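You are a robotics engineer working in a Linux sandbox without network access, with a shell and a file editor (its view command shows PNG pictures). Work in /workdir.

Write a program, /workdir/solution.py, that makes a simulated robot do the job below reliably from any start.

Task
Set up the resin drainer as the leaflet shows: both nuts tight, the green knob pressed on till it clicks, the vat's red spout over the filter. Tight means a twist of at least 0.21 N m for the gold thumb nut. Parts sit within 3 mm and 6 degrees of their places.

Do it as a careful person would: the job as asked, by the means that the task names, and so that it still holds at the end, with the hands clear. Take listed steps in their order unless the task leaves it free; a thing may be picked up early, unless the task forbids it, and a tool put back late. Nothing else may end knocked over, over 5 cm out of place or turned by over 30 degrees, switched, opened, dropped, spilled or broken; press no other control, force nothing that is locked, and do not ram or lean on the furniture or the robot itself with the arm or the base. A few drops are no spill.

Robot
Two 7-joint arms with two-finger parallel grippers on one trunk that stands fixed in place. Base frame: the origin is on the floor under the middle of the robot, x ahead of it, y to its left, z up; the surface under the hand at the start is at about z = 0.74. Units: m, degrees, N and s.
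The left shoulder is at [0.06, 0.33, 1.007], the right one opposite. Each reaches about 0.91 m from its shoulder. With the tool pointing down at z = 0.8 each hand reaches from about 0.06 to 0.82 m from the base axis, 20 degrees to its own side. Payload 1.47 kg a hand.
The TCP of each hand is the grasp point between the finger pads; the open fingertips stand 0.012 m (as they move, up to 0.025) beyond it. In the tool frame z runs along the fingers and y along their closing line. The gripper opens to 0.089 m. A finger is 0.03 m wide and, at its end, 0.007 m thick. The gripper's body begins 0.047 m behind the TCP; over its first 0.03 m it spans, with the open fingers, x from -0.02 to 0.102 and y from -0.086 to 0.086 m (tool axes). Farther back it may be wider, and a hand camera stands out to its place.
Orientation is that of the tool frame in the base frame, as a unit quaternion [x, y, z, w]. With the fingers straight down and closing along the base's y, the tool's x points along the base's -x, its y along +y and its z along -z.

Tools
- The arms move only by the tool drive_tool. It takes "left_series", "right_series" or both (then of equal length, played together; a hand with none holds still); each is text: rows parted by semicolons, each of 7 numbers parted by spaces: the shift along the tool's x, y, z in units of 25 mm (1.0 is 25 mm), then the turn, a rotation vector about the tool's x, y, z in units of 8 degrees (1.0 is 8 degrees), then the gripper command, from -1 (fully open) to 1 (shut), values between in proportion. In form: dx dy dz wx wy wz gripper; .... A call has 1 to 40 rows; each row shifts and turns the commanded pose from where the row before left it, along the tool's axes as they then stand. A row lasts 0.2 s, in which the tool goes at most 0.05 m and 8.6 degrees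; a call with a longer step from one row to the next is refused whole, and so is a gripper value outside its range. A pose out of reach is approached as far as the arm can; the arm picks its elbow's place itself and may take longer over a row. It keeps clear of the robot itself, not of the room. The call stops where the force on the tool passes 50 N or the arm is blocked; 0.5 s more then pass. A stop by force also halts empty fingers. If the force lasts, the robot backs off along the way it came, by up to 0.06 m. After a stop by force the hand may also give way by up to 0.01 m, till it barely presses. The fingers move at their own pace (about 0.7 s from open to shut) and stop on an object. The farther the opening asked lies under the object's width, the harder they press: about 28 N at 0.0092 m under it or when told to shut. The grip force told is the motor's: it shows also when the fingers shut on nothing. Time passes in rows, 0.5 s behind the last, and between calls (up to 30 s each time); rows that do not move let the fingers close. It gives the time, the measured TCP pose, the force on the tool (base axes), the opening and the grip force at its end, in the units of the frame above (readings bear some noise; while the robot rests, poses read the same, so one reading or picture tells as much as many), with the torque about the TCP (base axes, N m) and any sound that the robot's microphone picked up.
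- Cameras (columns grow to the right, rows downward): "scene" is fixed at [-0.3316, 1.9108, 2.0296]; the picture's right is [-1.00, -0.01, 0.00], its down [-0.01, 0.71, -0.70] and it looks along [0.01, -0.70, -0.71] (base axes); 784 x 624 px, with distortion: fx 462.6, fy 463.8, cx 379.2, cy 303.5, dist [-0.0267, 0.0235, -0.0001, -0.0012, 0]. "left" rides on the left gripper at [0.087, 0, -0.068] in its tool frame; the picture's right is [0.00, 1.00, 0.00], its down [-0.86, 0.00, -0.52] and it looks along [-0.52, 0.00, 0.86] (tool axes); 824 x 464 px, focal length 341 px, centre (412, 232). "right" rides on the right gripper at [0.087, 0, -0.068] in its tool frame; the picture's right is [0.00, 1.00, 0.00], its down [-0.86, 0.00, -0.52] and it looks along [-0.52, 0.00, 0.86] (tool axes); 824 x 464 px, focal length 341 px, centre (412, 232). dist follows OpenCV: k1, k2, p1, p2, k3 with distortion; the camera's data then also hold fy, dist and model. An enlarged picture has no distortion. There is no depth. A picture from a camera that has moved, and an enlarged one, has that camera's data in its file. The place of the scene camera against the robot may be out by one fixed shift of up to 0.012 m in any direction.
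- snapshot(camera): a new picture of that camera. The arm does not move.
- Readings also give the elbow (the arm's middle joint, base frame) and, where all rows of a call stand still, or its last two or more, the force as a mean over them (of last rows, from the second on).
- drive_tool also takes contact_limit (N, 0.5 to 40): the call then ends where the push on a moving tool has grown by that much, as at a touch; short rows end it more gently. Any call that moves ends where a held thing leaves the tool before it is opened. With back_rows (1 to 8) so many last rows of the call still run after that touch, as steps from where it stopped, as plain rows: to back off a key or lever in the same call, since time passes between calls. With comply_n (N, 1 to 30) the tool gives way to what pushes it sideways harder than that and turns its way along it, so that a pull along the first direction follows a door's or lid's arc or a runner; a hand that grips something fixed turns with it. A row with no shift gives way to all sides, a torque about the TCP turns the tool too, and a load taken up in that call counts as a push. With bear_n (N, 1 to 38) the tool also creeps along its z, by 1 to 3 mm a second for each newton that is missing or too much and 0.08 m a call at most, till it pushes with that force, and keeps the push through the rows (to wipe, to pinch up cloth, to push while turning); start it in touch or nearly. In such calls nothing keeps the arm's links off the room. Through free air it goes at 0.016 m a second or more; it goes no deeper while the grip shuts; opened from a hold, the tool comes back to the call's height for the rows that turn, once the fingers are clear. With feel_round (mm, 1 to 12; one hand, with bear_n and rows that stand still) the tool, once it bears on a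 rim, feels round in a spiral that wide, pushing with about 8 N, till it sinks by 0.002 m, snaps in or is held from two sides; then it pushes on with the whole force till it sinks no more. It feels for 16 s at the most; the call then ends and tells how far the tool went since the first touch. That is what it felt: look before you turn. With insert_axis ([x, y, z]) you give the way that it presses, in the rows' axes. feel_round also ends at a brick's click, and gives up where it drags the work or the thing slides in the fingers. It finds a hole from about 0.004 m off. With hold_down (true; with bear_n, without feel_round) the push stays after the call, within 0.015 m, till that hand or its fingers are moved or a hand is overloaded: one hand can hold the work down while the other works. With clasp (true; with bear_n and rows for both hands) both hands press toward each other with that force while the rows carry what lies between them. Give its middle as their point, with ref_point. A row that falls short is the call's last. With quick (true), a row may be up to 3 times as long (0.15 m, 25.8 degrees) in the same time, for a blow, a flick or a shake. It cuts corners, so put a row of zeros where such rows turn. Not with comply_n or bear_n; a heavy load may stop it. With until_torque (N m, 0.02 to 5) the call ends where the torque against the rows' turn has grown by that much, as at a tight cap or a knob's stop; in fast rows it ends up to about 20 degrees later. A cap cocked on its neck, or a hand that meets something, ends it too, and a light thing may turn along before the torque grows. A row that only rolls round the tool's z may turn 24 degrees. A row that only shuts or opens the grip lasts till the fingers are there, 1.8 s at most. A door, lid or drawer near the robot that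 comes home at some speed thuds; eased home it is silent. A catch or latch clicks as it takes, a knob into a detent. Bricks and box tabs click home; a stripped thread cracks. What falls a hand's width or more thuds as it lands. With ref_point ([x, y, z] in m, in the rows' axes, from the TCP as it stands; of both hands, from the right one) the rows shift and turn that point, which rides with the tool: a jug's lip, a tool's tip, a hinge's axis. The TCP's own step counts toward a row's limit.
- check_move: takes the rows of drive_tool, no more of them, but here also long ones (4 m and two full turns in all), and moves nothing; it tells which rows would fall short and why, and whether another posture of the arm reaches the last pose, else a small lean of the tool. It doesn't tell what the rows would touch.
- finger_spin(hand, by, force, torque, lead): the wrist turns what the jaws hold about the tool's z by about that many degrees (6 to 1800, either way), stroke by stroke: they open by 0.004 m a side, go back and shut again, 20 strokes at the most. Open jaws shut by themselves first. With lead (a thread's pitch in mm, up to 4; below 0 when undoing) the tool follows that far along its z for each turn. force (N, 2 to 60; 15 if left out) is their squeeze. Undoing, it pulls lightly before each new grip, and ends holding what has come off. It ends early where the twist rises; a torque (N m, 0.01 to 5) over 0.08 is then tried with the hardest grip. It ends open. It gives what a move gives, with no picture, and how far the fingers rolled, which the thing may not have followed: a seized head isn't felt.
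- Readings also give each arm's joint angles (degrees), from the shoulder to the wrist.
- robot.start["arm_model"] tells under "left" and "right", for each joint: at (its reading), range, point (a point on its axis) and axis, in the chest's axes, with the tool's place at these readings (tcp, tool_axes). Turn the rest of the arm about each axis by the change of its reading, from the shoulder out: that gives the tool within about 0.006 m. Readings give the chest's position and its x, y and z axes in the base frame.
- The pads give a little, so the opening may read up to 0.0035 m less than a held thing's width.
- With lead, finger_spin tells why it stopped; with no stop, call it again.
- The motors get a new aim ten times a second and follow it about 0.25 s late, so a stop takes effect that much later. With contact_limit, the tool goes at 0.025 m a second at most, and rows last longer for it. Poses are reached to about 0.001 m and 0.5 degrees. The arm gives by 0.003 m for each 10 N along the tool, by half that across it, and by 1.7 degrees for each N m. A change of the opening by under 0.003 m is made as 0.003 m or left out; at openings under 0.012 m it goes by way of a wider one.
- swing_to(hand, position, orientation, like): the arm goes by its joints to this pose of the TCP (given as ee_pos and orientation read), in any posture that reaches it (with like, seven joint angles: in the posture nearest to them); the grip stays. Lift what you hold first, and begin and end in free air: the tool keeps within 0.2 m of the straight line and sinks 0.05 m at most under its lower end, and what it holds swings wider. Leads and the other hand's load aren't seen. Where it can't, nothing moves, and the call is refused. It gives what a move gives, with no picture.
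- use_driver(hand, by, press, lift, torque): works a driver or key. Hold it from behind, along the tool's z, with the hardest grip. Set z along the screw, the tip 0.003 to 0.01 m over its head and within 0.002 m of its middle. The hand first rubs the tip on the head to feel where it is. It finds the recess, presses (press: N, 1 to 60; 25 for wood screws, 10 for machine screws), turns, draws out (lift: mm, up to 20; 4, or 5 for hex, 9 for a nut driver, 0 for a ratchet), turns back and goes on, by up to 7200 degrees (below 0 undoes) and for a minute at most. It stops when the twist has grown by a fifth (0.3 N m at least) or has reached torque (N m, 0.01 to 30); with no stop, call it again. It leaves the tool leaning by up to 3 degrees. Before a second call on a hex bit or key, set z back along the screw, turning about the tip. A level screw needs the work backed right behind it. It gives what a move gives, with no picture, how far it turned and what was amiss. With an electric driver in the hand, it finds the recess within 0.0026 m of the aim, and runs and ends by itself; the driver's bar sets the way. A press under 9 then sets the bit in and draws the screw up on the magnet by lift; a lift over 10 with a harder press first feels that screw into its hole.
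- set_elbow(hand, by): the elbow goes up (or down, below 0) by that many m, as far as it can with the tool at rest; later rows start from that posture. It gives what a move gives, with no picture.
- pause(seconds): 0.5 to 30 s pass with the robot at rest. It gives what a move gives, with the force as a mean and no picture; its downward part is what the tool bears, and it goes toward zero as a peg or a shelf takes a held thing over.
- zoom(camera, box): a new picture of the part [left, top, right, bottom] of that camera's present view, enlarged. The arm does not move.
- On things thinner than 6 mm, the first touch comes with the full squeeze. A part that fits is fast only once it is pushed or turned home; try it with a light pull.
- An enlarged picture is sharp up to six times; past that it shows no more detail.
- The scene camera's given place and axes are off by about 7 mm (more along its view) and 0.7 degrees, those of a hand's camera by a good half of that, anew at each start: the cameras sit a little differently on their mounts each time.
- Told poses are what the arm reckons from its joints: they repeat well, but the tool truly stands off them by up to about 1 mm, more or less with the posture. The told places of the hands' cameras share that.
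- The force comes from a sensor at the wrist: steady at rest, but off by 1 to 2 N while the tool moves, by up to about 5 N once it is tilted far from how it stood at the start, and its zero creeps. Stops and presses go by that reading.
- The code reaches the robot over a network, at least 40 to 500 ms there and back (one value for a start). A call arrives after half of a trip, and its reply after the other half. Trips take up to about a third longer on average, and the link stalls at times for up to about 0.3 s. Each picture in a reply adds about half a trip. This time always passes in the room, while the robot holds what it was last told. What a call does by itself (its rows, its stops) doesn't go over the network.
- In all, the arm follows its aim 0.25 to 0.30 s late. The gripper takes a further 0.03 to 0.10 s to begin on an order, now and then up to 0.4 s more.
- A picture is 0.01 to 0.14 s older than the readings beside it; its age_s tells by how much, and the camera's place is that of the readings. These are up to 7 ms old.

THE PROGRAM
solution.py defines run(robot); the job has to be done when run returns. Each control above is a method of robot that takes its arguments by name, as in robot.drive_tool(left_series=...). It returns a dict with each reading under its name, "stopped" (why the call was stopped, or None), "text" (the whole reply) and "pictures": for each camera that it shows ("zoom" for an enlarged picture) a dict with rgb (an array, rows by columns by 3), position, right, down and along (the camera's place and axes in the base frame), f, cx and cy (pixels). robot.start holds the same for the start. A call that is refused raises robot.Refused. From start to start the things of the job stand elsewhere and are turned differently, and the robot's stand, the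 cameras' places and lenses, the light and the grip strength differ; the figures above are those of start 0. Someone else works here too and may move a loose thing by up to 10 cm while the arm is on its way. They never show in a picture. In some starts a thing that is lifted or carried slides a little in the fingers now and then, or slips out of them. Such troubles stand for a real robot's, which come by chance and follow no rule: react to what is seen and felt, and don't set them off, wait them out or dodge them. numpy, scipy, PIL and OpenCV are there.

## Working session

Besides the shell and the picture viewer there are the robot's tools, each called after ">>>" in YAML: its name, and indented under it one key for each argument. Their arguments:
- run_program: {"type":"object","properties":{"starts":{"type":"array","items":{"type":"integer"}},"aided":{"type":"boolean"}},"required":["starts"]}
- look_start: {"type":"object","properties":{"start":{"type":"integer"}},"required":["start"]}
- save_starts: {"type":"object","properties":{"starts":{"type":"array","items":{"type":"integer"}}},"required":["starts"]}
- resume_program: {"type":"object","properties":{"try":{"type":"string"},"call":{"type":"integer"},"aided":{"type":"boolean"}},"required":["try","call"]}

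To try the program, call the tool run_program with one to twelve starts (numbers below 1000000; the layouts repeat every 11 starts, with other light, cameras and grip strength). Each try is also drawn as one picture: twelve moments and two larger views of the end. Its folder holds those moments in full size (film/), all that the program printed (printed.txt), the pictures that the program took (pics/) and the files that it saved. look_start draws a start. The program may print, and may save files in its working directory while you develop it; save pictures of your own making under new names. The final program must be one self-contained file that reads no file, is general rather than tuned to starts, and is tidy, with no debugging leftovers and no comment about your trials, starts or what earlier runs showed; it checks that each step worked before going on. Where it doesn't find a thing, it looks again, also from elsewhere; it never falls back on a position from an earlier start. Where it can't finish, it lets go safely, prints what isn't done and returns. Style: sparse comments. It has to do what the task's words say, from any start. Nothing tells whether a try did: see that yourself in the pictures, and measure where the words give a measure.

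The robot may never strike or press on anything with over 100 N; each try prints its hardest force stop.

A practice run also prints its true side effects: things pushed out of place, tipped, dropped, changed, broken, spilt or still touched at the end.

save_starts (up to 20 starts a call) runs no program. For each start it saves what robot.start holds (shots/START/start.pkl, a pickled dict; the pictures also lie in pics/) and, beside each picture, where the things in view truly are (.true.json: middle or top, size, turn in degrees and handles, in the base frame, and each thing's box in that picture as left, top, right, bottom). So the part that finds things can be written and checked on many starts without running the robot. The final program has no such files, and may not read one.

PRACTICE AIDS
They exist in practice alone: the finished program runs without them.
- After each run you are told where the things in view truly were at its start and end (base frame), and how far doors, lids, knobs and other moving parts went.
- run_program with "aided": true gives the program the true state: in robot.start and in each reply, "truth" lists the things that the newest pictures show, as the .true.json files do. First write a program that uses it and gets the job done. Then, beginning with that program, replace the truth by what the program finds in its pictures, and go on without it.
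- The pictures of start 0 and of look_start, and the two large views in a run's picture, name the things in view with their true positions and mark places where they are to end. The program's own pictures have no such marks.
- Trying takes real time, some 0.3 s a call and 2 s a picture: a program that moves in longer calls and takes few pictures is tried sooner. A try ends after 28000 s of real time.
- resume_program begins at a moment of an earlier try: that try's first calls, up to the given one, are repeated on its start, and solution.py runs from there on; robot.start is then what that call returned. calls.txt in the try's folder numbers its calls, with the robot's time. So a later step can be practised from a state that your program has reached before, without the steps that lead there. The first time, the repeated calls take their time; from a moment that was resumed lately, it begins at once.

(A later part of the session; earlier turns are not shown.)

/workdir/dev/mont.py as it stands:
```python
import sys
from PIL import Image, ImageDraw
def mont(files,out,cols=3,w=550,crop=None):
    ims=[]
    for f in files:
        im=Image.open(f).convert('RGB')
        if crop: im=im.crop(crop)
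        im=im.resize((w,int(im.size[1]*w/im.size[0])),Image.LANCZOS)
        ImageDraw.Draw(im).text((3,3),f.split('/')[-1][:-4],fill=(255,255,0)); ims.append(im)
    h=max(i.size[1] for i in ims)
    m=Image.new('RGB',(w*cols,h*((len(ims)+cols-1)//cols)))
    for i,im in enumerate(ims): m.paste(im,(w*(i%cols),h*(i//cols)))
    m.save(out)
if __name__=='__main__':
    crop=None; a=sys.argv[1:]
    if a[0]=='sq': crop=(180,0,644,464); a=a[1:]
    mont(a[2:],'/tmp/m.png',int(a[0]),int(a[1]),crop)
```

>>> run_program:
  starts: [38,39,40,41,42,43]
  aided: true

```text
start 38: the program ran to its end; ended at 1359 s after 828 calls; force stops 0; side effects: none; picture: runs/027_start38/film.png
truly, at the start (base frame, m): drainer base middle [0.653, 0.051, 0.761], turned -90.0 degrees; square post middle [0.684, 0.45, 0.837], turned -92.0 degrees; square post middle [0.682, 0.385, 0.837], turned -92.0 degrees; small brown bottle middle [0.492, 0.075, 0.79], turned -82.0 degrees; blue funnel middle [0.811, 0.188, 0.767], turned -51.0 degrees; pink filter middle [0.426, 0.189, 0.759], turned 1.0 degrees; yellow cradle middle [0.43, -0.144, 0.769], turned 177.0 degrees; small black vat middle [0.74, -0.198, 0.754], turned 0.0 degrees; orange scraper middle [0.602, 0.265, 0.808], turned -92.0 degrees; red bottle top middle [0.928, 0.384, 0.749], turned 24.0 degrees; wooden spindle middle [0.473, 0.378, 0.812], turned 60.0 degrees; short paper roll middle [0.616, 0.553, 0.795], turned 132.0 degrees; gold thumb nut middle [0.679, -0.374, 0.747], turned 7.0 degrees; gold thumb nut middle [0.632, -0.142, 0.747], turned 45.0 degrees; green knob middle [0.785, 0.332, 0.749], turned -14.0 degrees; wooden parts block middle [0.636, 0.362, 0.757], turned -92.0 degrees
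truly, at the end (base frame, m): drainer base middle [0.653, 0.051, 0.761], turned -90.0 degrees; square post middle [0.693, -0.04, 0.846], turned -1.0 degrees; square post middle [0.693, 0.143, 0.846], turned -92.0 degrees; small brown bottle middle [0.614, 0.051, 0.804], turned -96.0 degrees; blue funnel middle [0.614, 0.051, 0.863], turned 115.0 degrees; pink filter middle [0.615, 0.05, 0.883], turned 16.0 degrees; yellow cradle middle [0.678, 0.051, 0.945], turned -90.0 degrees; small black vat middle [0.685, 0.051, 0.966], turned -90.0 degrees; orange scraper middle [0.612, 0.169, 0.816], turned -90.0 degrees; red bottle top middle [0.597, 0.117, 0.763], turned 92.0 degrees; wooden spindle middle [0.613, -0.049, 0.825], turned 29.0 degrees; short paper roll middle [0.614, -0.049, 0.825], turned 129.0 degrees; gold thumb nut middle [0.693, -0.04, 0.932], turned 55.0 degrees; gold thumb nut middle [0.692, 0.143, 0.931], turned 4.0 degrees; green knob middle [0.613, -0.049, 0.896], turned -74.0 degrees
66 the post has slipped out of the fingers; trying again
122 the cap has slipped out of the fingers; trying again
162 the cap is not where it was; trying again
335 the funnel has slipped out of the fingers; trying again
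546 the post has slipped out of the fingers; trying again
840 there is no free route for the left arm; trying again
1358 The drainer is set up.

start 39: the program ran to its end; ended at 1323 s after 857 calls; force stops 0; side effects: none; picture: runs/027_start39/film.png
truly, at the start (base frame, m): drainer base middle [0.671, 0.059, 0.761], turned -94.0 degrees; square post middle [0.673, 0.455, 0.837], turned -90.0 degrees; square post middle [0.673, 0.39, 0.837], turned -90.0 degrees; small brown bottle middle [0.913, 0.184, 0.79], turned -34.0 degrees; blue funnel middle [0.739, 0.495, 0.767], turned 87.0 degrees; pink filter middle [0.412, 0.246, 0.759], turned -161.0 degrees; yellow cradle middle [0.481, -0.26, 0.769], turned -118.0 degrees; small black vat middle [0.671, -0.199, 0.754], turned 1.0 degrees; orange scraper middle [0.598, 0.268, 0.808], turned -90.0 degrees; red bottle top middle [0.596, 0.579, 0.749], turned -169.0 degrees; wooden spindle middle [0.484, 0.424, 0.812], turned 38.0 degrees; short paper roll middle [0.897, 0.376, 0.795], turned -68.0 degrees; gold thumb nut middle [0.658, -0.456, 0.747], turned 143.0 degrees; gold thumb nut middle [0.751, -0.182, 0.747], turned -175.0 degrees; green knob middle [0.491, 0.187, 0.749], turned -15.0 degrees; wooden parts block middle [0.628, 0.365, 0.757], turned -90.0 degrees
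truly, at the end (base frame, m): drainer base middle [0.671, 0.059, 0.761], turned -94.0 degrees; square post middle [0.705, -0.035, 0.845], turned 174.0 degrees; square post middle [0.717, 0.148, 0.845], turned -96.0 degrees; small brown bottle middle [0.631, 0.061, 0.804], turned -53.0 degrees; blue funnel middle [0.632, 0.061, 0.863], turned 23.0 degrees; pink filter middle [0.632, 0.061, 0.883], turned -180.0 degrees; yellow cradle middle [0.697, 0.057, 0.945], turned -93.0 degrees; small black vat middle [0.703, 0.057, 0.966], turned -93.0 degrees; orange scraper middle [0.639, 0.181, 0.816], turned -94.0 degrees; red bottle top middle [0.62, 0.129, 0.763], turned 127.0 degrees; short paper roll middle [0.626, -0.038, 0.825], turned -77.0 degrees; gold thumb nut middle [0.717, 0.148, 0.931], turned -164.0 degrees; gold thumb nut middle [0.705, -0.035, 0.931], turned -160.0 degrees; green knob middle [0.625, -0.038, 0.896], turned -63.0 degrees
207 the roll has slipped out of the fingers; trying again
534 the cradle has slipped out of the fingers; trying again
634 the nut has slipped out of the fingers; trying again
1323 The drainer is set up.

start 40: the program ran to its end; ended at 1313 s after 807 calls; force stops 0; side effects: none; picture: runs/027_start40/film.png
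truly, at the start (base frame, m): drainer base middle [0.566, -0.056, 0.761], turned -28.0 degrees; square post middle [0.561, 0.359, 0.837], turned -88.0 degrees; square post middle [0.564, 0.294, 0.837], turned -88.0 degrees; small brown bottle middle [0.843, 0.414, 0.79], turned 58.0 degrees; blue funnel middle [0.39, 0.286, 0.759], turned 34.0 degrees; pink filter middle [0.676, 0.449, 0.759], turned -72.0 degrees; yellow cradle middle [0.426, -0.337, 0.769], turned -158.0 degrees; small black vat middle [0.7, -0.292, 0.754], turned -12.0 degrees; orange scraper middle [0.494, 0.168, 0.808], turned -88.0 degrees; red bottle top middle [0.682, 0.368, 0.749], turned -71.0 degrees; wooden spindle middle [0.927, 0.329, 0.812], turned 158.0 degrees; short paper roll middle [0.734, 0.18, 0.795], turned 133.0 degrees; gold thumb nut middle [0.597, -0.549, 0.747], turned 103.0 degrees; gold thumb nut middle [0.676, -0.471, 0.747], turned -102.0 degrees; green knob middle [0.813, -0.024, 0.749], turned 116.0 degrees; leaflet middle [0.894, -0.318, 0.873], turned -87.0 degrees
truly, at the end (base frame, m): drainer base middle [0.566, -0.056, 0.761], turned -28.0 degrees; square post middle [0.665, -0.064, 0.846], turned -30.0 degrees; square post middle [0.504, 0.023, 0.846], turned -120.0 degrees; small brown bottle middle [0.547, -0.09, 0.804], turned -15.0 degrees; blue funnel middle [0.546, -0.09, 0.863], turned -6.0 degrees; pink filter middle [0.546, -0.09, 0.883], turned -160.0 degrees; yellow cradle middle [0.579, -0.033, 0.945], turned -28.0 degrees; small black vat middle [0.581, -0.027, 0.965], turned -28.0 degrees; orange scraper middle [0.443, -0.035, 0.816], turned -29.0 degrees; red bottle top middle [0.481, -0.073, 0.763], turned -114.0 degrees; wooden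 spindle middle [0.635, -0.138, 0.825], turned 114.0 degrees; short paper roll middle [0.635, -0.138, 0.825], turned 47.0 degrees; gold thumb nut middle [0.665, -0.064, 0.931], turned 173.0 degrees; gold thumb nut middle [0.504, 0.023, 0.931], turned -75.0 degrees; green knob middle [0.635, -0.138, 0.896], turned 153.0 degrees
114 the scraper has slipped out of the fingers; trying again
281 the cradle is not where it was; trying again
423 the funnel has slipped out of the fingers; trying again
552 the knob has slipped out of the fingers; trying again
765 the post has slipped out of the fingers; trying again
935 the nut has slipped out of the fingers; trying again
1313 The drainer is set up.

start 41: the program ran to its end; ended at 792 s after 519 calls; force stops 0; side effects: none; picture: runs/027_start41/film.png
truly, at the start (base frame, m): drainer base middle [0.518, -0.156, 0.761], turned -175.0 degrees; square post middle [0.701, 0.208, 0.837], turned -97.0 degrees; square post middle [0.694, 0.143, 0.837], turned -97.0 degrees; small brown bottle middle [0.49, 0.197, 0.79], turned -87.0 degrees; blue funnel middle [0.507, 0.107, 0.767], turned 168.0 degrees; pink filter middle [0.649, 0.392, 0.759], turned -12.0 degrees; yellow cradle middle [0.526, -0.465, 0.769], turned -104.0 degrees; small black vat middle [0.71, -0.376, 0.754], turned -4.0 degrees; orange scraper middle [0.605, 0.03, 0.808], turned -97.0 degrees; red bottle top middle [0.918, 0.275, 0.749], turned -114.0 degrees; wooden spindle middle [0.809, 0.028, 0.812], turned 58.0 degrees; short paper roll middle [0.9, 0.094, 0.795], turned -128.0 degrees; gold thumb nut middle [0.652, -0.558, 0.747], turned -114.0 degrees; gold thumb nut middle [0.667, -0.493, 0.747], turned -150.0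 degrees; green knob middle [0.735, -0.137, 0.749], turned -5.0 degrees
truly, at the end (base frame, m): drainer base middle [0.518, -0.156, 0.761], turned -175.0 degrees; square post middle [0.701, 0.208, 0.837], turned -97.0 degrees; square post middle [0.694, 0.143, 0.837], turned -97.0 degrees; small brown bottle middle [0.49, 0.197, 0.79], turned -87.0 degrees; blue funnel middle [0.29, 0.04, 0.767], turned 18.0 degrees; pink filter middle [0.649, 0.392, 0.759], turned -12.0 degrees; yellow cradle middle [0.526, -0.465, 0.769], turned -104.0 degrees; small black vat middle [0.71, -0.376, 0.754], turned -4.0 degrees; orange scraper middle [0.505, -0.023, 0.75], turned -123.0 degrees; red bottle top middle [0.579, -0.095, 0.763], turned -139.0 degrees; wooden spindle middle [0.809, 0.028, 0.812], turned 58.0 degrees; short paper roll middle [0.9, 0.094, 0.795], turned -128.0 degrees; gold thumb nut middle [0.652, -0.558, 0.747], turned -114.0 degrees; gold thumb nut middle [0.667, -0.493, 0.747], turned -150.0 degrees; green knob middle [0.735, -0.137, 0.749], turned -5.0 degrees
99 the scraper has slipped out of the fingers; trying again
129 the scraper can't be taken where it seems to be; trying again
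730 the fingers met something on their way to the scraper; trying again
758 the scraper can't be taken where it seems to be; trying again
785 the scraper can't be taken where it seems to be; trying again
792 Not done: scraper, bottle, spindle, funnel, roll, filter, knob, post1, post2, cradle, nut1, nut2, vat

start 42: the program ran to its end; ended at 973 s after 585 calls; force stops 0; side effects: none; picture: runs/027_start42/film.png
truly, at the start (base frame, m): drainer base middle [0.467, -0.081, 0.761], turned -15.0 degrees; square post middle [0.69, 0.281, 0.837], turned -81.0 degrees; square post middle [0.699, 0.217, 0.837], turned -81.0 degrees; small brown bottle middle [0.693, -0.062, 0.79], turned -166.0 degrees; blue funnel middle [0.728, 0.358, 0.767], turned -107.0 degrees; pink filter middle [0.478, 0.262, 0.759], turned -49.0 degrees; yellow cradle middle [0.427, -0.365, 0.769], turned -148.0 degrees; small black vat middle [0.702, -0.391, 0.754], turned -14.0 degrees; orange scraper middle [0.644, 0.084, 0.808], turned -81.0 degrees; red bottle top middle [0.495, 0.132, 0.749], turned 94.0 degrees; wooden spindle middle [0.769, -0.007, 0.812], turned -22.0 degrees; short paper roll middle [0.831, 0.334, 0.795], turned -174.0 degrees; gold thumb nut middle [0.651, -0.245, 0.747], turned -28.0 degrees; gold thumb nut middle [0.589, -0.616, 0.747], turned 64.0 degrees; green knob middle [0.818, 0.101, 0.749], turned 89.0 degrees
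truly, at the end (base frame, m): drainer base middle [0.467, -0.081, 0.761], turned -15.0 degrees; square post middle [0.389, -0.018, 0.845], turned -107.0 degrees; square post middle [0.567, -0.066, 0.845], turned -107.0 degrees; small brown bottle middle [0.458, -0.12, 0.804], turned -91.0 degrees; blue funnel middle [0.457, -0.119, 0.863], turned 178.0 degrees; pink filter middle [0.457, -0.12, 0.883], turned -109.0 degrees; yellow cradle middle [0.473, -0.055, 0.945], turned -15.0 degrees; small black vat middle [0.476, -0.049, 0.966], turned -15.0 degrees; orange scraper middle [0.343, -0.088, 0.816], turned 165.0 degrees; red bottle top middle [0.389, -0.118, 0.763], turned 79.0 degrees; short paper roll middle [0.555, -0.146, 0.825], turned 114.0 degrees; gold thumb nut middle [0.389, -0.018, 0.931], turned -36.0 degrees; gold thumb nut middle [0.567, -0.066, 0.931], turned 97.0 degrees; green knob middle [0.554, -0.146, 0.896], turned 55.0 degrees
88 the scraper is not where it was; trying again
288 the roll has slipped out of the fingers; trying again
408 the knob has slipped out of the fingers; trying again
587 the nut has slipped out of the fingers; trying again
973 The drainer is set up.

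start 43: the program ran to its end; ended at 744 s after 409 calls; force stops 0; side effects: none; picture: runs/027_start43/film.png
truly, at the start (base frame, m): drainer base middle [0.598, -0.002, 0.761], turned -10.0 degrees; square post middle [0.692, 0.454, 0.837], turned -92.0 degrees; square post middle [0.689, 0.389, 0.837], turned -92.0 degrees; small brown bottle middle [0.712, 0.176, 0.79], turned -48.0 degrees; blue funnel middle [0.503, 0.448, 0.767], turned -122.0 degrees; pink filter middle [0.539, 0.178, 0.759], turned -163.0 degrees; yellow cradle middle [0.458, -0.187, 0.769], turned 0.0 degrees; small black vat middle [0.684, -0.22, 0.754], turned 179.0 degrees; orange scraper middle [0.609, 0.269, 0.808], turned -92.0 degrees; red bottle top middle [0.909, 0.315, 0.749], turned -44.0 degrees; wooden spindle middle [0.842, 0.106, 0.812], turned 85.0 degrees; short paper roll middle [0.849, 0.528, 0.795], turned -51.0 degrees; gold thumb nut middle [0.517, -0.343, 0.747], turned 6.0 degrees; gold thumb nut middle [0.594, -0.33, 0.747], turned -178.0 degrees; green knob middle [0.764, 0.301, 0.749], turned 169.0 degrees; wooden parts block middle [0.643, 0.366, 0.757], turned -92.0 degrees
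truly, at the end (base frame, m): drainer base middle [0.598, -0.002, 0.761], turned -10.0 degrees; square post middle [0.604, 0.224, 0.75], turned -97.0 degrees; square post middle [0.515, 0.054, 0.845], turned -100.0 degrees; small brown bottle middle [0.592, -0.042, 0.804], turned -89.0 degrees; blue funnel middle [0.592, -0.042, 0.863], turned 153.0 degrees; pink filter middle [0.591, -0.042, 0.883], turned -174.0 degrees; yellow cradle middle [0.458, -0.187, 0.769], turned 0.0 degrees; small black vat middle [0.684, -0.22, 0.754], turned 179.0 degrees; orange scraper middle [0.475, -0.021, 0.816], turned 170.0 degrees; red bottle top middle [0.524, -0.045, 0.763], turned -55.0 degrees; short paper roll middle [0.69, -0.059, 0.825], turned -77.0 degrees; green knob middle [0.69, -0.059, 0.896], turned 147.0 degrees
331 the knob has slipped out of the fingers; trying again
501 the post has slipped out of the fingers; trying again
528 the post can't be taken where it seems to be; trying again
553 the post can't be taken where it seems to be; trying again
578 the post can't be taken where it seems to be; trying again
604 the post can't be taken where it seems to be; trying again
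631 the post can't be taken where it seems to be; trying again
656 the post can't be taken where it seems to be; trying again
681 the post can't be taken where it seems to be; trying again
708 the post can't be taken where it seems to be; trying again
734 the post can't be taken where it seems to be; trying again
744 Not done: post2, cradle, nut1, nut2, vat
```

```bash
cd /workdir && python3 dev/lg.py 027_41 | cut -c1-150 | awk 'NR<=34 || /PRINT/'; echo; python3 dev/lg.py 027_43 480 560 | cut -c1-150; echo; python3 dev/lg.py 027_38 800 880 | cut -c1-260; grep NOROUTE runs/027_start38/log.txt
```

```text
 23.8 > fetch cap l g6(-45) 3.2+0.5=3.7 to [ 0.58 -0.1 ]
 67.9 < lower height -0.2 off [-0.2 -0.1]
 70.8 < confirm cap seat d[0.3 0.2 0.6] 45.1deg
 70.8 > fetch scraper r g0(0) 0.6+0.4=1.0 to [ 0.63 -0.11]
 92.5 PRINT DROP scraper [590. -54. 921.]
 93.5 #54 drive r 1 p [ 591.5 -50.9 1028.6] F [-0.1 0.3 0.1] w 38.8 0.0 HEARD thud
 99.2 PRINT the scraper has slipped out of the fingers; trying again
 99.2 > search ==== scraper
 114.7 < find scraper 1.04 [ 0.51 -0.02 0.75] on None ASKEW [0.13 0.11 0.27 1.14 1.12] T[ 0.1 -0.3 0.2] tilt 89.4/90 yaw -2.2 [2s]
 129.4 < find scraper 1.03 [ 0.51 -0.02 0.75] on None ASKEW [0.08 0.09 0.31 1.11 1.11] T[ 0.3 -0.2 0.1] tilt 89.9/90 yaw -0.6 [2s]
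 129.4 PRINT the scraper can't be taken where it seems to be; trying again
 129.4 > search ==== scraper
 142.9 < find scraper 1.09 [ 0.51 -0.02 0.75] on None ASKEW [0.1 0.11 0.41 1.18 1.17] T[ 0.2 -0.4 -0.6] tilt 89.3/90 yaw -2.8 [2s]
 157.2 < find scraper 1.04 [ 0.51 -0.02 0.75] on None ASKEW [0.05 0.08 0.29 1.12 1.12] T[-0.1 -0.1 0.2] tilt 89.6/90 yaw -1.7 [2s]
 157.2 > fetch scraper l g23(-65) 9.2+0.6=14.8 ['funnel'] to [ 0.33 -0.46]
 157.2 > fetch funnel l g0(0) 0.2+0.3=1.2 to [0.37 0.1 ]
 184.0 < lower height -0.0 off [ 0.6 -0.3]
 186.9 > fetch scraper l g23(-65) 9.2+0.7=14.8 ['funnel'] to [0.32 0.25]
 186.9 > fetch funnel r g0(0) 0.5+0.2=1.4 to [0.37 0.1 ]
 211.1 < lower height 0.1 off [1.1 0.6]
 213.8 > fetch scraper l g23(-65) 9.4+0.6=14.9 ['funnel'] to [0.32 0.25]
 213.8 > fetch funnel r g0(0) 0.7+0.2=1.9 to [0.37 0.1 ]
 232.8 < lower height 0.4 off [-0.3 -0.6]
 235.5 > fetch scraper l g23(-65) 9.4+0.6=14.9 ['funnel'] to [0.32 0.25]
 235.5 > fetch funnel r g2(-15) 0.8+0.3=2.1 to [0.37 0.1 ]
 254.6 < lower height 0.3 off [ 0. -0.5]
 257.6 > fetch scraper l g23(-65) 9.4+0.6=15.0 ['funnel'] to [0.32 0.25]
 257.6 > fetch funnel l g0(0) 1.0+0.2=2.5 to [0.37 0.1 ]
 282.4 < lower height -0.3 off [ 0.2 -0.4]
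 285.3 > fetch scraper l g23(-65) 9.2+0.7=14.8 ['funnel'] to [0.32 0.25]
 285.3 > fetch funnel l g1(15) 1.0+0.2=2.5 to [0.37 0.1 ]
 304.7 < lower height -0.3 off [-0.6 -0. ]
 307.6 > fetch scraper l g23(-65) 9.4+0.6=14.9 ['funnel'] to [0.32 0.25]
 307.6 > fetch funnel r g1(15) 1.1+0.2=2.8 to [0.37 0.1 ]
 729.8 PRINT the fingers met something on their way to the scraper; trying again
 758.4 PRINT the scraper can't be taken where it seems to be; trying again
 784.7 PRINT the scraper can't be taken where it seems to be; trying again
 792.3 PRINT Not done: scraper bottle spindle funnel roll filter knob post1 post2 cradle nut1 nut2 vat

 492.1 PRINT DROP post2 [706. 212. 926.]
 494.2 #295 drive l 1 p [ 704.4 209.8 1079. ] F [0.0 0.6 0.4] w 46.4 0.1 HEARD thud
 501.4 PRINT the post has slipped out of the fingers; trying again
 501.4 > search ==== post2
 513.8 < find post2 0.99 [0.6 0.22 0.75] on None [0.36 0.4 0.27 1.04 1.02] T[-0.5 0.5 -0.3] tilt 90.0/90 yaw -0.4 [4s]
 528.3 < find post2 1.01 [0.6 0.23 0.75] on None ASKEW [0.34 0.47 0 1.09 1.09] T[-0.5 0.9 -0.2] tilt 89.9/90 yaw 2.3 [3s]
 528.3 PRINT the post can't be taken where it seems to be; trying again
 528.3 > search ==== post2
 541.2 < find post2 1.09 [0.6 0.23 0.75] on None [0.51 0.28 0.32 1.13 1.12] T[-0.1 0.7 -0.3] tilt 90.0/90 yaw -0.5 [3s]
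 553.1 < find post2 1.01 [0.6 0.23 0.75] on None ASKEW [0.58 0.32 0.23 1.09 1.09] T[-0.6 0.6 -0.1] tilt 89.9/90 yaw -2.2 [3s]
 553.1 PRINT the post can't be taken where it seems to be; trying again
 553.1 > search ==== post2

 801.1 < lower height 21.2 off [0.5 0.1]
 806.7 refit v175 post1 None [] 548 tint 0.00 0.00 0 d[0. 0. 0.] 0.0deg T[-2.5 1.9 1.9] tilt 0.3/0 yaw 1.0
 806.7 refit v175 post2 None [] 548 tint 0.00 0.00 0 d[0. 0. 0.] 0.0deg T[0.2 2.7 1.7] tilt 0.2/0 yaw 0.4
 814.0 < lower height -0.4 off [0.5 0.9]
 819.7 < confirm cradle seat d[1.6 1.3 0.1] 0.4deg
 819.7 > fetch nut1 l g4(-30) 2.0+0.4=2.4 to [0.69 0.15]
 835.5 NOROUTE left [[54.0 64.0 -15.0 49.0 -18.0 63.0 86.0] [18.0 16.0 0.0 101.0 -16.0 35.0 29.0]] [23.12 12.58] [[0.6289456125932114 -0.1432802501742461 0.82428173050658
 840.3 PRINT there is no free route for the left arm; trying again
 852.3 < lower height 4.6 off [ 0. -0.1]
 855.1 < lower height 4.9 off [ 0.8 -0.3]
 858.1 < lower height 4.7 off [ 0.2 -0.2]
 862.2 < lower height -0.7 off [0.6 0.5]
 865.7 < confirm nut1 seat d[ 0.9 -0.5 7.5] 89.6deg
 865.7 < wrench ('left' 0 np.float64(300.0))
 835.5    NOROUTE left [[54.0, 64.0, -15.0, 49.0, -18.0, 63.0, 86.0], [18.0, 16.0, 0.0, 101.0, -16.0, 35.0, 29.0]] [23.12 12.58] [[0.6289456125932114, -0.1432802501742461, 0.8242817305065882], [0.6912917623821362, 0.14446385374832352, 1.011585470374704]]
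```

View /workdir/runs/027_start41/film.png

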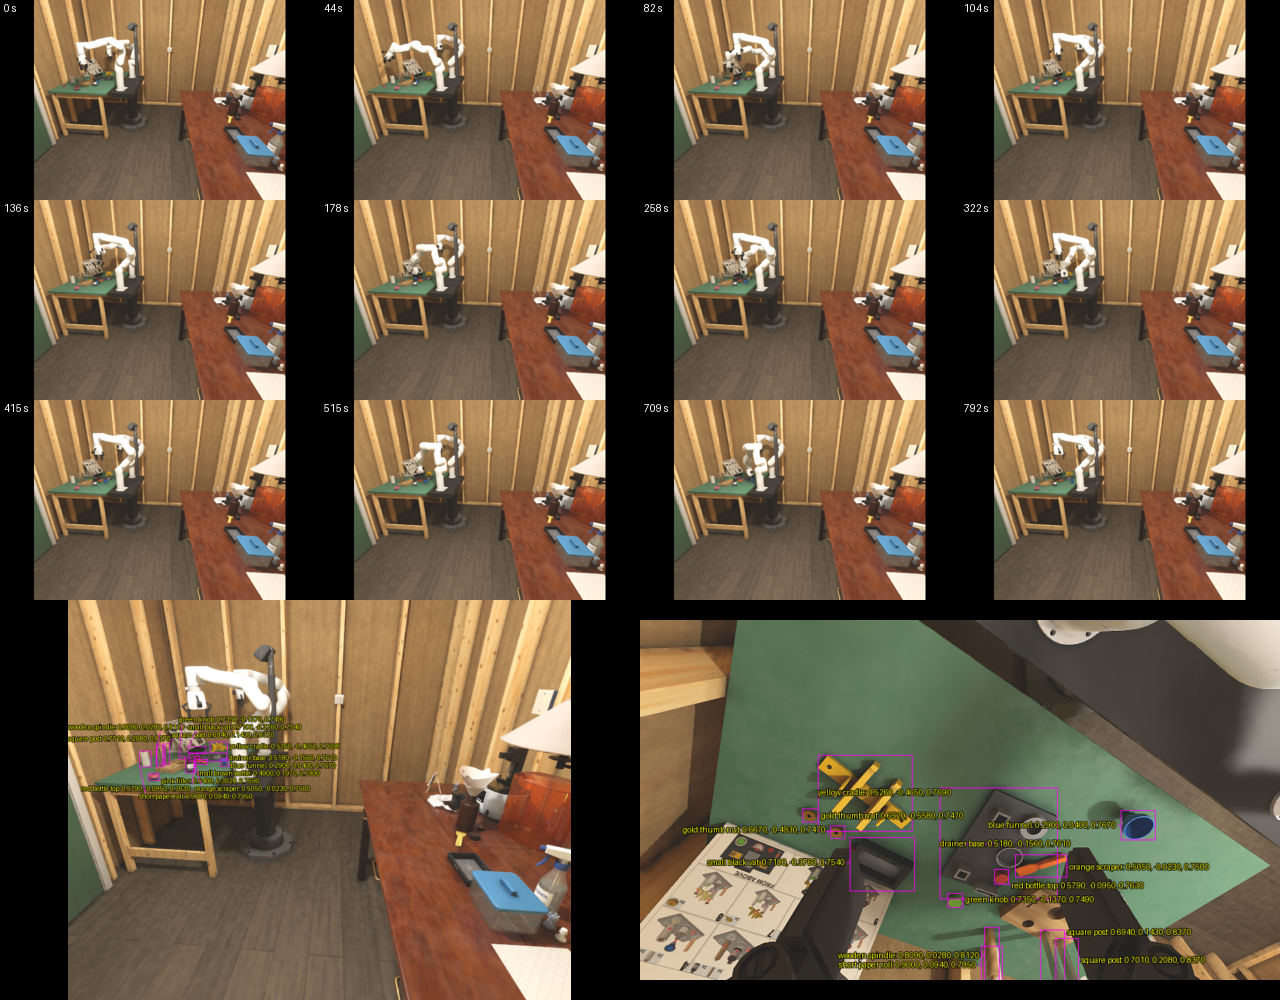

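```bash
cd /workdir && ls runs/027_start41/*search.jpg | head -6; ls runs/027_start43/*search.jpg | tail -14 | head -3; python3 dev/mont.py 2 700 $(ls runs/027_start41/*search.jpg | head -6 | tail -2) $(ls runs/027_start43/*search.jpg | tail -2); sed -n 1,135p src/d_parts.py
```

```text
runs/027_start41/v023_search.jpg
runs/027_start41/v024_search.jpg
runs/027_start41/v025_search.jpg
runs/027_start41/v026_search.jpg
runs/027_start41/v027_search.jpg
runs/027_start41/v028_search.jpg
runs/027_start43/v153_search.jpg
runs/027_start43/v154_search.jpg
runs/027_start43/v155_search.jpg
# ---------------------------------------------------------------- the kit

def box(dx, dy, low, high, at=(0, 0), corner=0.0, under=np.eye(4)):
    """A solid to keep clear of: (pose, half sizes and corner radius)."""
    return (under @ shift(at[0] / 1000, at[1] / 1000, (low + high) / 2000),
            np.array([dx / 2, dy / 2, (high - low) / 2, corner]) / 1000)


def drum(radius, low, high, at=(0, 0)):
    return box(2 * radius, 2 * radius, low, high, at, radius)


def mm(x=0.0, y=0.0, z=0.0):
    return shift(x / 1000, y / 1000, z / 1000)


class Grip:
    """A way to hold a part: the tool's pose in the part's frame once the fingers are shut on it."""

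    def __init__(self, width, low, tilt, cost=0.0, at=np.eye(4), beyond=18.0):
        self.width, self.tilt = width / 1000, tilt
        self.wide, self.loose = min(self.width + 0.016, WIDEST), min(self.width + 0.01, WIDEST)
        self.cost = cost + abs(tilt) / 30 + max(tilt, 0) / 90
        sin = np.sin(np.radians(tilt))
        tips = mm(beyond * sin, 0, low + 15 * abs(sin)) @ hand_down(0, tilt)
        self.pose = at @ tips @ shift(0, 0, -fingertip(self.width))


def grips(width, low, tilts, cost=0.0, **place):
    return [Grip(width, low, tilt, cost, **place) for tilt in tilts]


def shallow(width, low, cost=1.0, **place):
    """Grips that reach only just past the axis, for a part that lies on its side or stands far off."""
    return grips(width, low, (45, -45, 55, -55, 65, -65), cost, beyond=3, **place)


def flat(width, low, reach, cost):
    """Grips for a thin part that lies on its side: the leading corner of the fingers gets so far past its axis."""
    return [Grip(width, low, s * tilt, cost, beyond=(reach - 15 * np.cos(np.radians(tilt))) / np.sin(np.radians(tilt)))
            for tilt in (45, 65, 90) for s in (1, -1)]


def from_below(width, top):
    """The same for a part that lies on its head."""
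    return shallow(width, 2, 2.0, at=mm(z=top) @ rot_x(180))


def all_round(width, z, at=np.eye(4)):
    """Grips from any side that reach just past a point on the axis, for a part that lies askew."""
    return [Grip(width, -6, 0, 4.5, at @ mm(z=z) @ rot_y(turn)) for turn in range(0, 360, 20)]


class Part:
    """symmetry: how many turns about z look alike. rests: its poses on the bench, upright first."""

    def __init__(self, colours, pieces, solids, symmetry=1, holds=(), rests=()):
        mesh = (Mesh if solids else Wire)(*pieces)
        self.colours, self.mesh, self.solids = colours, mesh, solids
        self.symmetry, self.grips = symmetry, list(holds)
        self.round = symmetry > 4
        self.rests = [np.eye(4)]
        for turn in rests:
            x, y, _ = turn[:3, :3] @ mesh.middle
            self.rests.append(shift(-x, -y, -apply(turn, mesh.points)[:, 2].min()) @ turn)
        self.skin, self.facing = mesh.scatter(160)


def hole(radius, z, at):
    return lathe((radius + 0.5, z), (radius, z), (radius, z - 3), at=at)


def socket(dx, dy, inner_x, inner_y, top, at):
    return stack((0, 0, 14), (dx, dy, 14), (dx, dy, top), (inner_x, inner_y, top), (inner_x, inner_y, 14), at=at)


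def ring(outer, inner, top, at):
    return lathe((0, 14), (outer, 14), (outer, top), (inner, top), (inner, 14), at=at)


SLOT, PEG, BOTTLE_RING, SPINDLE_RING = (-118, -40), (-66, -56), (0, -40), (100, -40)
SOCKETS = ((-92, 40), (92, 40))
BLOCK_HOLES = ((-85, 45), (-20, 45))
RAMP = mm(0, -60.0, 9.4) @ rot_x(25)
TUBE = lathe((17.4, 0), (28.8, 0), (28.8, 110), (17.4, 110), (17.4, 0))
ROUND = 24
BRIGHT = ("cap", "scraper", "funnel", "filter", "knob", "cradle")
TILTS = (0, 15, -15, 30, -30, 45, -45, -55, 65, -65, -78, 90, -90)
MILD, STEEP = TILTS[:7], (65, -65, 90, -90)
ON_SIDE, HEAD_DOWN = rot_y(-90), rot_y(180)

PARTS = {
    "base": Part(
        ("grey", "black"),
        [stack((0, 0, 0), (280, 160, 0), (280, 160, 11.5), (279.3, 159.3, 12.8), (277.5, 157.5, 13.7), (275, 155, 14),
               (0, 0, 14)),
         socket(16, 62, 4.7, 51.3, 41.6, SLOT), lathe((0, 14), (13, 14), (13, 22.8), (0, 22.8), at=PEG),
         ring(32, 29, 26, BOTTLE_RING), ring(30.1, 16.3, 30, SPINDLE_RING),
         *[socket(32, 32, 20.7, 20.7, 35.6, at) for at in SOCKETS]],
        [box(280, 160, 0, 14), box(16, 62, 12, 42, SLOT), drum(13, 12, 23, PEG), drum(32, 12, 26, BOTTLE_RING),
         drum(30, 12, 30, SPINDLE_RING), *[box(32, 32, 12, 36, at) for at in SOCKETS]]),
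    "block": Part(
        ("wood", "cream"),
        [brick(250, 150, 0, 34), hole(28, 34, (15, -38)), hole(10.4, 34, (-80, -38)), hole(17, 34, (45, 45))],
        [box(250, 150, 0, 34)]),
    "scraper": Part(
        ("orange", "red"),
        [stack((0, 0, 0), (4, 49.5, 0), (4, 49.5, 36.6), (4, 20.6, 56.3), (0, 0, 56.3)),
         bar((0, 0, 0, 56.3), (9.4, 18.2, 1, 56.3), (12.4, 21.2, 2.5, 58.3), (12.4, 21.2, 2.5, 121.8),
             (10.9, 19.7, 2, 123.2), (8.4, 17.2, 1, 123.8), (0, 0, 0, 123.8))],
        [box(4, 50, 0, 54), box(12, 21, 54, 124)], 2,
        grips(12.6, 84, TILTS, at=rot_z(90)) + grips(21.2, 84, MILD, 1.5)
        + flat(21.2, 64, 4.3, 1.5) + all_round(21.2, 90) + all_round(12.6, 90, rot_z(90)), [rot_y(-92)]),
    "cap": Part(
        ("red", "pink"), [lathe((0, 16), (14.2, 16), (14.2, 0), (16.5, 0), (16.5, 18.2), (0, 18.2))],
        [drum(16.5, 0, 18.2)], ROUND,
        grips(33, 3.5, TILTS) + shallow(33, 2) + from_below(33, 18.2) + all_round(33, 9), [ON_SIDE, HEAD_DOWN]),
    "spindle": Part(
        ("wood",), [lathe((0, 0), (16, 0), (16, 127.8), (13.1, 132), (6, 132), (6, 140.6), (4.5, 143), (0, 143))],
        [drum(16, 0, 132), drum(6, 132, 143)], ROUND,
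        grips(32, 88, TILTS, beyond=12) + shallow(32, 72) + grips(32, 58, STEEP, 1, beyond=7) + all_round(32, 50),
        [ON_SIDE]),
    "bottle": Part(
        ("black", "white"), [lathe((0, 0), (27.1, 0), (27.1, 69.6), (13.6, 79.8), (13.6, 100), (10.1, 100), (10.1, 60))],
        [drum(27, 0, 72), drum(20, 72, 78), drum(13.5, 78, 100)], ROUND,
        grips(54, 42, TILTS) + grips(27, 82, TILTS, 0.8) + shallow(27, 81) + all_round(54, 35), [ON_SIDE]),
    "funnel": Part(
        ("blue",),
        [lathe((0, 0), (9.4, 0), (9.4, 17.8), (15, 17.8), (15, 20.9), (11.7, 20.9), (30, 45), (30, 55), (27.6, 55),
               (27.6, 46), (8, 21))],
        [drum(9, 0, 18), drum(15, 18, 27), drum(21, 27, 34), drum(26, 34, 40), drum(30, 40, 55)], ROUND,
        grips(60, 38, TILTS) + shallow(60, 33) + grips(30, -10, (65, -65), 1, beyond=5)
        + from_below(60, 55) + all_round(60, 50), [rot_y(-65), HEAD_DOWN, ON_SIDE]),
    "roll": Part(
        ("white",), [TUBE], [drum(29, 0, 110)], ROUND,
```

View /tmp/m.png

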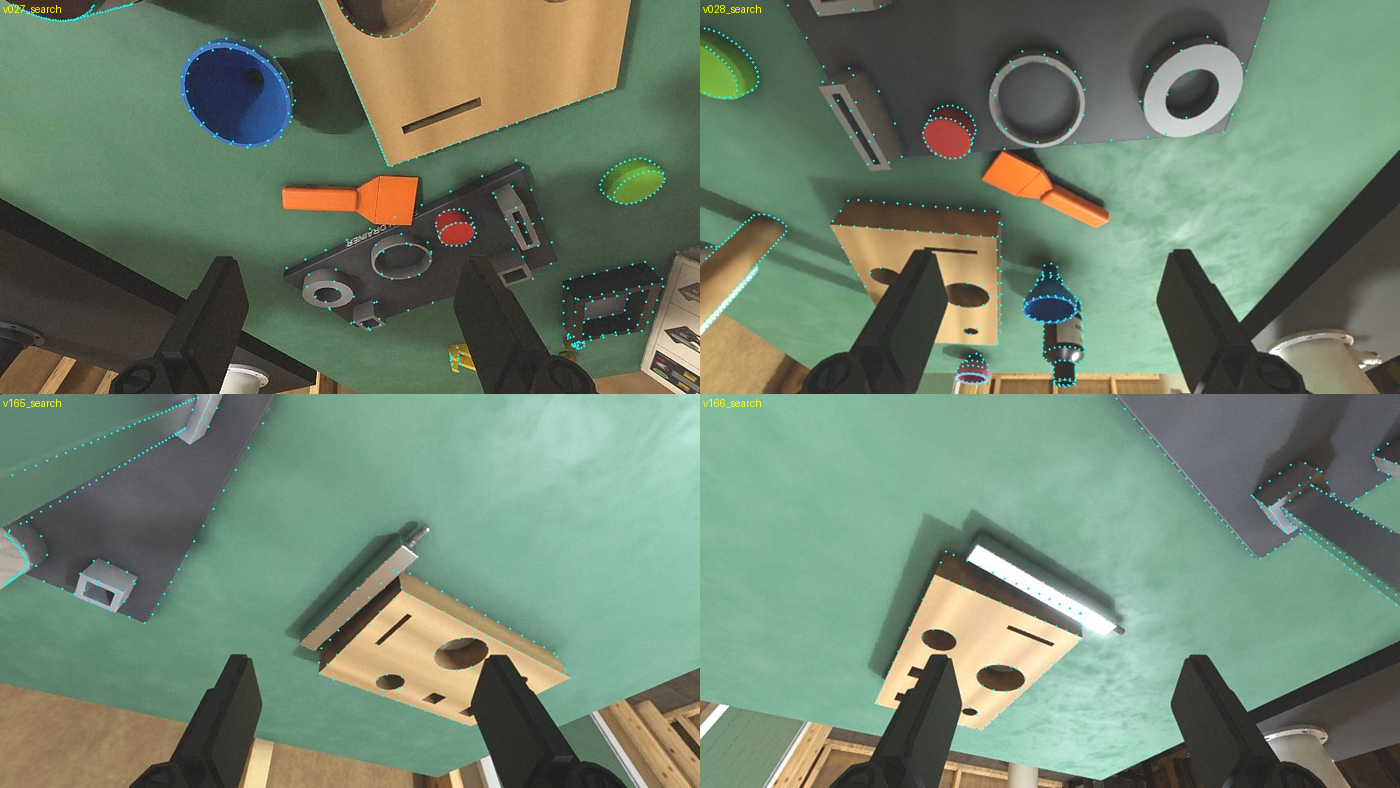

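```bash
cd /workdir && cat src/f_clear.py; sed -n 135,259p src/d_parts.py; cat dev/t_heights.py | head -30
```

```text
# ---------------------------------------------------------------- clearance

def gripper_balls(opening):
    """Balls (x, y, z, radius) round the gripper in the tool frame, with the margin each needs."""
    w, tip = opening * 500, fingertip(opening) * 1000
    knee = np.array([np.interp(w, (0, 13.5, 29, 44.5), v) for v in ((41, 54, 66, 76), (-48, -52, -62, -73))])
    balls = [(x, y, z, 29) for x in (-4, 12) for y in (-28, 0, 28) for z in (-72,)]
    balls += [(0, y, z, 44) for y in (-16, 16) for z in (-100, -130)]
    balls += [(-42, 0, -103, 27), (50, 0, -112, 22), (70, 0, -100, 20), (90, 0, -86, 29)]
    for s in (1, -1):
        balls += [(x, s * (w + 3.5), tip - 3.5, 5) for x in (-11.5, -4, 4, 11.5)]
        balls += [(x, s * (w + 6.5), tip - z, 8.5) for x in (-9, 0, 9) for z in (15, 26, 37)]
        for t in (0, 1 / 3, 2 / 3, 1):
            y, z = (1 - t) * np.array([w + 8, tip - 50]) + t * knee
            balls.append((0, s * y, z, 15))
        balls.append((0, s * (knee[0] + 35) / 2, knee[1] / 2 - 45, 18))
    return np.array(balls) / 1000


ARM_BALLS = [np.array(balls) / 1000 for balls in (
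    [(0, 0, 110, 80), (10, 0, 200, 75), (52, 0, 293, 95)],
    [(-55, 0, 50, 80), (-77, 0, 130, 65), (-77, 0, 200, 65), (-77, 0, 270, 75), (-77, 0, 342, 80)],
    [(-45, 0, 0, 65), (-76, 0, -25, 55), (-76, 0, 30, 55), (-76, 0, 80, 50)])]


def carried(poses, balls):
    """The balls, put at each of the poses."""
    centres = apply(poses, balls[:, :3])
    return np.concatenate([centres, np.broadcast_to(balls[:, 3:], centres.shape[:-1] + (1,))], -1)


def arm_balls(links):
    return np.concatenate([carried(link, balls) for link, balls in zip(links, ARM_BALLS)], -2)


def ball_gaps(a, b):
    """Least gap between two sets of balls, for each leading index."""
    d = np.linalg.norm(a[..., :, None, :3] - b[..., None, :, :3], axis=-1)
    return (d - a[..., :, None, 3] - b[..., None, :, 3]).min((-1, -2))


class Obstacle:
    FAR = 0.04

    def __init__(self, solids, pose=np.eye(4)):
        self.solids = [(inverse(pose @ at), size) for at, size in solids]
        signs = np.array(np.meshgrid(*[(-1, 1)] * 3)).reshape(3, -1).T
        corners = np.concatenate([apply(pose @ at, signs * size[:3]) for at, size in solids])
        self.low, self.high = corners.min(0) - self.FAR, corners.max(0) + self.FAR

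    def gaps(self, balls):
        """Least gap to each set of balls (sets by balls by 4), up to FAR."""
        near = np.ones(balls.shape[:2], bool)
        for k in range(3):
            near &= (balls[..., k] + balls[..., 3] > self.low[k]) & (balls[..., k] - balls[..., 3] < self.high[k])
        out = np.full(near.shape, self.FAR)
        near_balls = balls[near]
        least = np.full(len(near_balls), self.FAR)
        for into, size in self.solids if len(near_balls) else ():
            x, y, z = (np.abs(apply(into, near_balls[:, :3])) - size[:3] + [size[3], size[3], 0]).T
            side = np.hypot(np.maximum(x, 0), np.maximum(y, 0)) + np.minimum(np.maximum(x, y), 0) - size[3]
            d = np.hypot(np.maximum(side, 0), np.maximum(z, 0)) + np.minimum(np.maximum(side, z), 0)
            least = np.minimum(least, d - near_balls[:, 3])
        out[near] = least
        return out.min(1)


def trunk(chains):
    """The robot's own stand."""
    solids = [drum(90, 0, 1420, (-50, 0)), box(300, 200, 1350, 1650, (0, 0)), box(260, 860, 560, 760, (30, 0))]
    return Obstacle(solids + [drum(80, 700, 1080, chain.shoulder[:2] * 1000) for chain in chains])
        ("white",), [TUBE], [drum(29, 0, 110)], ROUND,
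        grips(58, 72, TILTS) + grips(58, 42, STEEP, 1) + shallow(58, 72) + all_round(58, 45), [ON_SIDE]),
    "pinched roll": Part(("white",), [TUBE * [1, 0.93, 1]], [drum(29, 0, 110)], ROUND),
    "knob": Part(
        ("lime",), [lathe((0, 11), (6.2, 11), (6.2, 0), (21, 0), (21, 10.8), (19, 16), (10, 18), (0, 18.7))],
        [drum(21, 0, 18)], ROUND,
        grips(42, 3, TILTS) + shallow(42, 2) + from_below(42, 18.7) + all_round(42, 6), [HEAD_DOWN, ON_SIDE]),
    "filter": Part(
        ("pink",),
        [lathe((0, 0), (10, 0), (24, 18), (27, 18), (27, 27), (30.1, 27), (30.1, 38.2), (24.2, 38.2), (24.2, 18.5),
               (0, 5))],
        [drum(18, 0, 10), drum(27, 10, 27), drum(30, 27, 38)], ROUND,
        grips(60, 29, TILTS) + shallow(60, 24) + from_below(60, 38.2) + all_round(60, 32.5),
        [rot_y(-47), HEAD_DOWN, ON_SIDE]),
    "post": Part(
        ("wood", "grey", "black"),
        [brick(19.4, 19.4, 0, 161.7), lathe((0, 161.7), (3.8, 161.7), (3.8, 181), (3, 183), (0, 183), sides=18)],
        [box(20, 20, 0, 162), drum(4, 162, 184)], 4,
        grips(20, 126, TILTS, beyond=7) + flat(20, 85, 7.7, 1) + all_round(20, 70), [ON_SIDE]),
    "cradle": Part(
        ("yellow",),
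        [brick(214, 36, 0, 7.6)] + [piece for s in (1, -1) for piece in (
            hole(4.7, 7.6, (s * 92, 0)), brick(4.8, 26.8, 7.6, 55, (s * 49.5, 0)),
            slab([(-60, 0), (45, 0), (45, 58.3), (-60, 9.4)], s * 28.5, 13),
            slab([(-74, 0), (-60, 0), (-60, 9.4), (-65.9, 22), (-74, 18.7)], s * 28.5, 13))],
        [box(214, 36, 0, 8)] + [solid for s in (1, -1) for solid in (
            box(5, 27, 0, 55, (s * 49.5, 0)), box(13, 14, 0, 22, (s * 28.5, -67)),
            box(13, 35, 0, 25, (s * 28.5, -42.5)), box(13, 35, 0, 42, (s * 28.5, -7.5)),
            box(13, 35, 0, 58, (s * 28.5, 27.5)))], 1,
        [grip for s in (1, -1) for width, low, x, y, cost in (
            (70, 14, 0, 32, 0), (70, 4, 0, -35, 1), (13, 22, 28.5, 32, 1.5), (13, 22, -28.5, 32, 1.5))
         for grip in grips(width, low, -s * np.sign(y) * np.array([0, 15, 30, 45, 55]), cost,
                           at=mm(x, y) @ rot_z(90 * s), beyond=0)]
        + [grip for yaw in (0, 180) for grip in grips(36, 2.5, (0,), 1.0, at=rot_z(yaw))]),
    "nut": Part(
        ("wood", "yellow", "orange"), [lathe((4, 0), (8.4, 0), (8.4, 4.6), (13.8, 4.6), (13.8, 14.5), (4, 14.5), (4, 0))],
        [drum(14, 0, 14.5)], ROUND,
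        grips(27.3, 5, TILTS) + shallow(27.3, 2) + from_below(27.3, 14.5) + all_round(27.3, 9.5), [ON_SIDE, HEAD_DOWN]),
    "vat": Part(
        ("black", "grey"),
        [stack((0, 0, 0), (91.8, 140, 0), (91.8, 140, 27.7), (68.2, 116.2, 27.7), (68.2, 116.2, 3.3), (0, 0, 3.3)),
         brick(26, 13, 15, 17.6, (0, -76.5))],
        [box(92, 140, 0, 3.3), box(26, 13, 12, 22, (0, -76.5))]
        + [solid for s in (1, -1) for solid in (box(12, 140, 0, 27, (s * 40, 0)), box(92, 12, 0, 27, (0, s * 64)))], 1,
        [grip for yaw in (0, 180) for grip in grips(12, 7, MILD, 0.5, at=mm(0, 64) @ rot_z(yaw), beyond=12)]
        + [grip for yaw in (90, 270) for s in (1, -1) for y, cost in ((30, 0.2), (0, 0), (-30, 0.2)) for grip in grips(
            12, 7, (0, 25, -25, 45, -45, 55, -55), cost, at=mm(s * 40, y) @ rot_z(yaw), beyond=0)],
        [HEAD_DOWN]),
    "leaflet": Part(
        ("white",), [slab([(-100, 2), (-98, 2), (50, 260), (48, 260)], 0, 421)],
        [box(430, 20, 0, 308, under=mm(0, -97) @ rot_x(-29.5)), box(430, 200, 0, 25), box(430, 130, 0, 140, (0, 35))]),
    "fingers": Part(
        ("black",),
        [np.array(line) * [1, s, 1] for s in (1, -1) for line in (
            [(-14.4, 44.45, -25), (-14.4, 44.45, 10.9), (13, 44.45, 10.9)],
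            [(14.25, 47, 11.4), (14.25, 52.4, 11.4), (14.25, 52.4, 0)], [(12.2, 55.2, -4), (12.2, 55.2, -23)])], []),
}


class Seat:
    """A part's place on its parent, how deep it goes in (mm), and its play there (mm and degrees)."""

    def __init__(self, parent, at, depth, play):
        self.parent, self.at, self.depth, self.play = parent, at, depth / 1000, play


SEATS = {
    "cap": Seat("base", mm(*PEG, 14), 9, (1, 1, 0.5, 0.5, 0.5, 0)),
    "scraper": Seat("base", mm(*SLOT, 14), 28, (0.5, 0.7, 0.5, 1.5, 1.5, 1)),
    "bottle": Seat("base", mm(*BOTTLE_RING, 14), 12, (1, 1, 0, 0, 0, 0)),
    "spindle": Seat("base", mm(*SPINDLE_RING, 14), 16, (0.4, 0.4, 0, 0.6, 0.6, 0)),
    "funnel": Seat("bottle", mm(z=82), 18, (1, 1, 0.3, 0.7, 0.7, 0)),
    "roll": Seat("spindle", mm(z=16), 127, (1, 1, 0.3, 0.4, 0.4, 0)),
    "filter": Seat("funnel", mm(z=28), 27, (0.7, 0.7, 0.3, 0.7, 0.7, 0)),
    "knob": Seat("spindle", mm(z=132.2), 11, (1, 1, 0.5, 0, 0, 0)),
    "post1": Seat("base", mm(*SOCKETS[0], 14), 22, (0.3, 0.3, 0, 0.8, 0.8, 1.2)),
    "post2": Seat("base", mm(*SOCKETS[1], 14), 22, (0.3, 0.3, 0, 0.8, 0.8, 1.2)),
    "cradle": Seat("base", mm(0, 40, 176), 21, (2, 2, 0.5, 0.8, 0.3, 1.2)),
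    "nut1": Seat("cradle", mm(-92, 0, 7.7), 14, (1, 1, 0.5, 0, 0, 0)),
    "nut2": Seat("cradle", mm(92, 0, 7.7), 14, (1, 1, 0.5, 0, 0, 0)),
    "vat": Seat("cradle", RAMP @ mm(0, 70, 0), 25, (1, 2, 0.4, 0.4, 0.4, 1)),
}
STUD, THREAD, LEAD, SPOUT = np.array([0, 0, 0.183]), 0.008, 0.00125, np.array([0, -0.0765, 0.018])


def kind(name):
    return name.rstrip("12")


def part(name):
    return PARTS[kind(name)]


def alike(name, pose):
    """All poses of the thing that come to the same."""
    count = part(name).symmetry
    return pose @ rot_z(np.arange(count) * 360 / count)


def alike_within(name, a, b, distance):
    """Whether two poses of the thing differ by less than distance at every point."""
    skin = part(name).skin
    return np.linalg.norm(apply(alike(name, a), skin) - apply(b, skin), axis=2).max(1).min() < distance


def flipped(name, pose):
    """The pose with the thing's body in the same place, but the other way round."""
    body = part(name).solids[0][0]
    return pose @ body @ rot_x(180) @ inverse(body)


def middle(name, pose):
    return apply(pose, part(name).mesh.middle[None])[0]


def span(name, pose):
    """The heights of the thing's lowest and highest points."""
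    heights = apply(pose, part(name).mesh.points)[:, 2]
    return heights.min(), heights.max()


def skin_balls(name, pose):
    return np.column_stack([apply(pose, part(name).skin), np.full(len(part(name).skin), 0.002)])


import glob,re,sys,collections,numpy as np
OK=collections.defaultdict(list); MISS=collections.defaultdict(list); N=collections.defaultdict(list)
for f in sorted(sum((glob.glob(f'/workdir/runs/{r}_start*/log.txt') for r in sys.argv[1:]),[])):
    name=None; hs=[]; ins=False
    for l in open(f):
        m=re.search(r'> fetch ([a-z]+)',l)
        if m: name=m[1]; hs=[]; ins=False
        if '> insert' in l: ins=True
        if '> set_down' in l: ins=False
        m=re.search(r'< lower height (\S+)',l)
        if m and ins: hs.append(float(m[1]))
        if '< confirm' in l and hs: OK[name].append(hs[-1]); MISS[name]+=hs[:-1]; N[name].append(len(hs)); hs=[]
for n in OK: print(n,'IN',sorted(OK[n]),'\n    before',sorted(round(x) for x in MISS[n]),'\n    touches',sorted(N[n]))
```

```bash
cd /workdir && cat src/a_math.py | sed -n 1,115p | grep -n "def \|class " ; grep -n "def hand_down" -A8 src/*.py; grep -n "def fingertip" -A5 src/*.py
```

```text
13:class Trouble(Exception):
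17:class Moved(Trouble):
21:def attempt(action, *arguments):
28:def other(hand):
34:def spin(i, j, degrees):
44:def rot_x(degrees):
48:def rot_y(degrees):
52:def rot_z(degrees):
56:def shift(x=0.0, y=0.0, z=0.0):
64:def frame(position, axes):
70:def twist(v):
74:def inverse(m):
78:def apply(m, points):
82:def unit(v):
86:def wrap(degrees, period=360.0):
90:def heading(m):
94:def lean(m):
98:def turn_between(a, b):
102:def apart(a, b):
106:def blend(a, b, s):
111:def hand_down(yaw=0.0, pitch=0.0):
src/a_math.py:111:def hand_down(yaw=0.0, pitch=0.0):
src/a_math.py-112-    """Tool pointing down, its camera facing toward yaw; pitch lifts the fingers that way."""
src/a_math.py-113-    return rot_z(yaw) @ rot_y(180.0 - np.asarray(pitch, float))
src/a_math.py-114-
src/a_math.py-115-
src/c_shape.py:92:def fingertip(opening):
src/c_shape.py-93-    """How far the fingertips stand beyond the TCP."""
src/c_shape.py-94-    return 0.055 * np.sqrt(1 - ((opening - 0.018) / 0.11) ** 2) - 0.030
src/c_shape.py-95-
src/c_shape.py-96-
src/c_shape.py-97-def finger_mesh(opening, grow=0.0):
```

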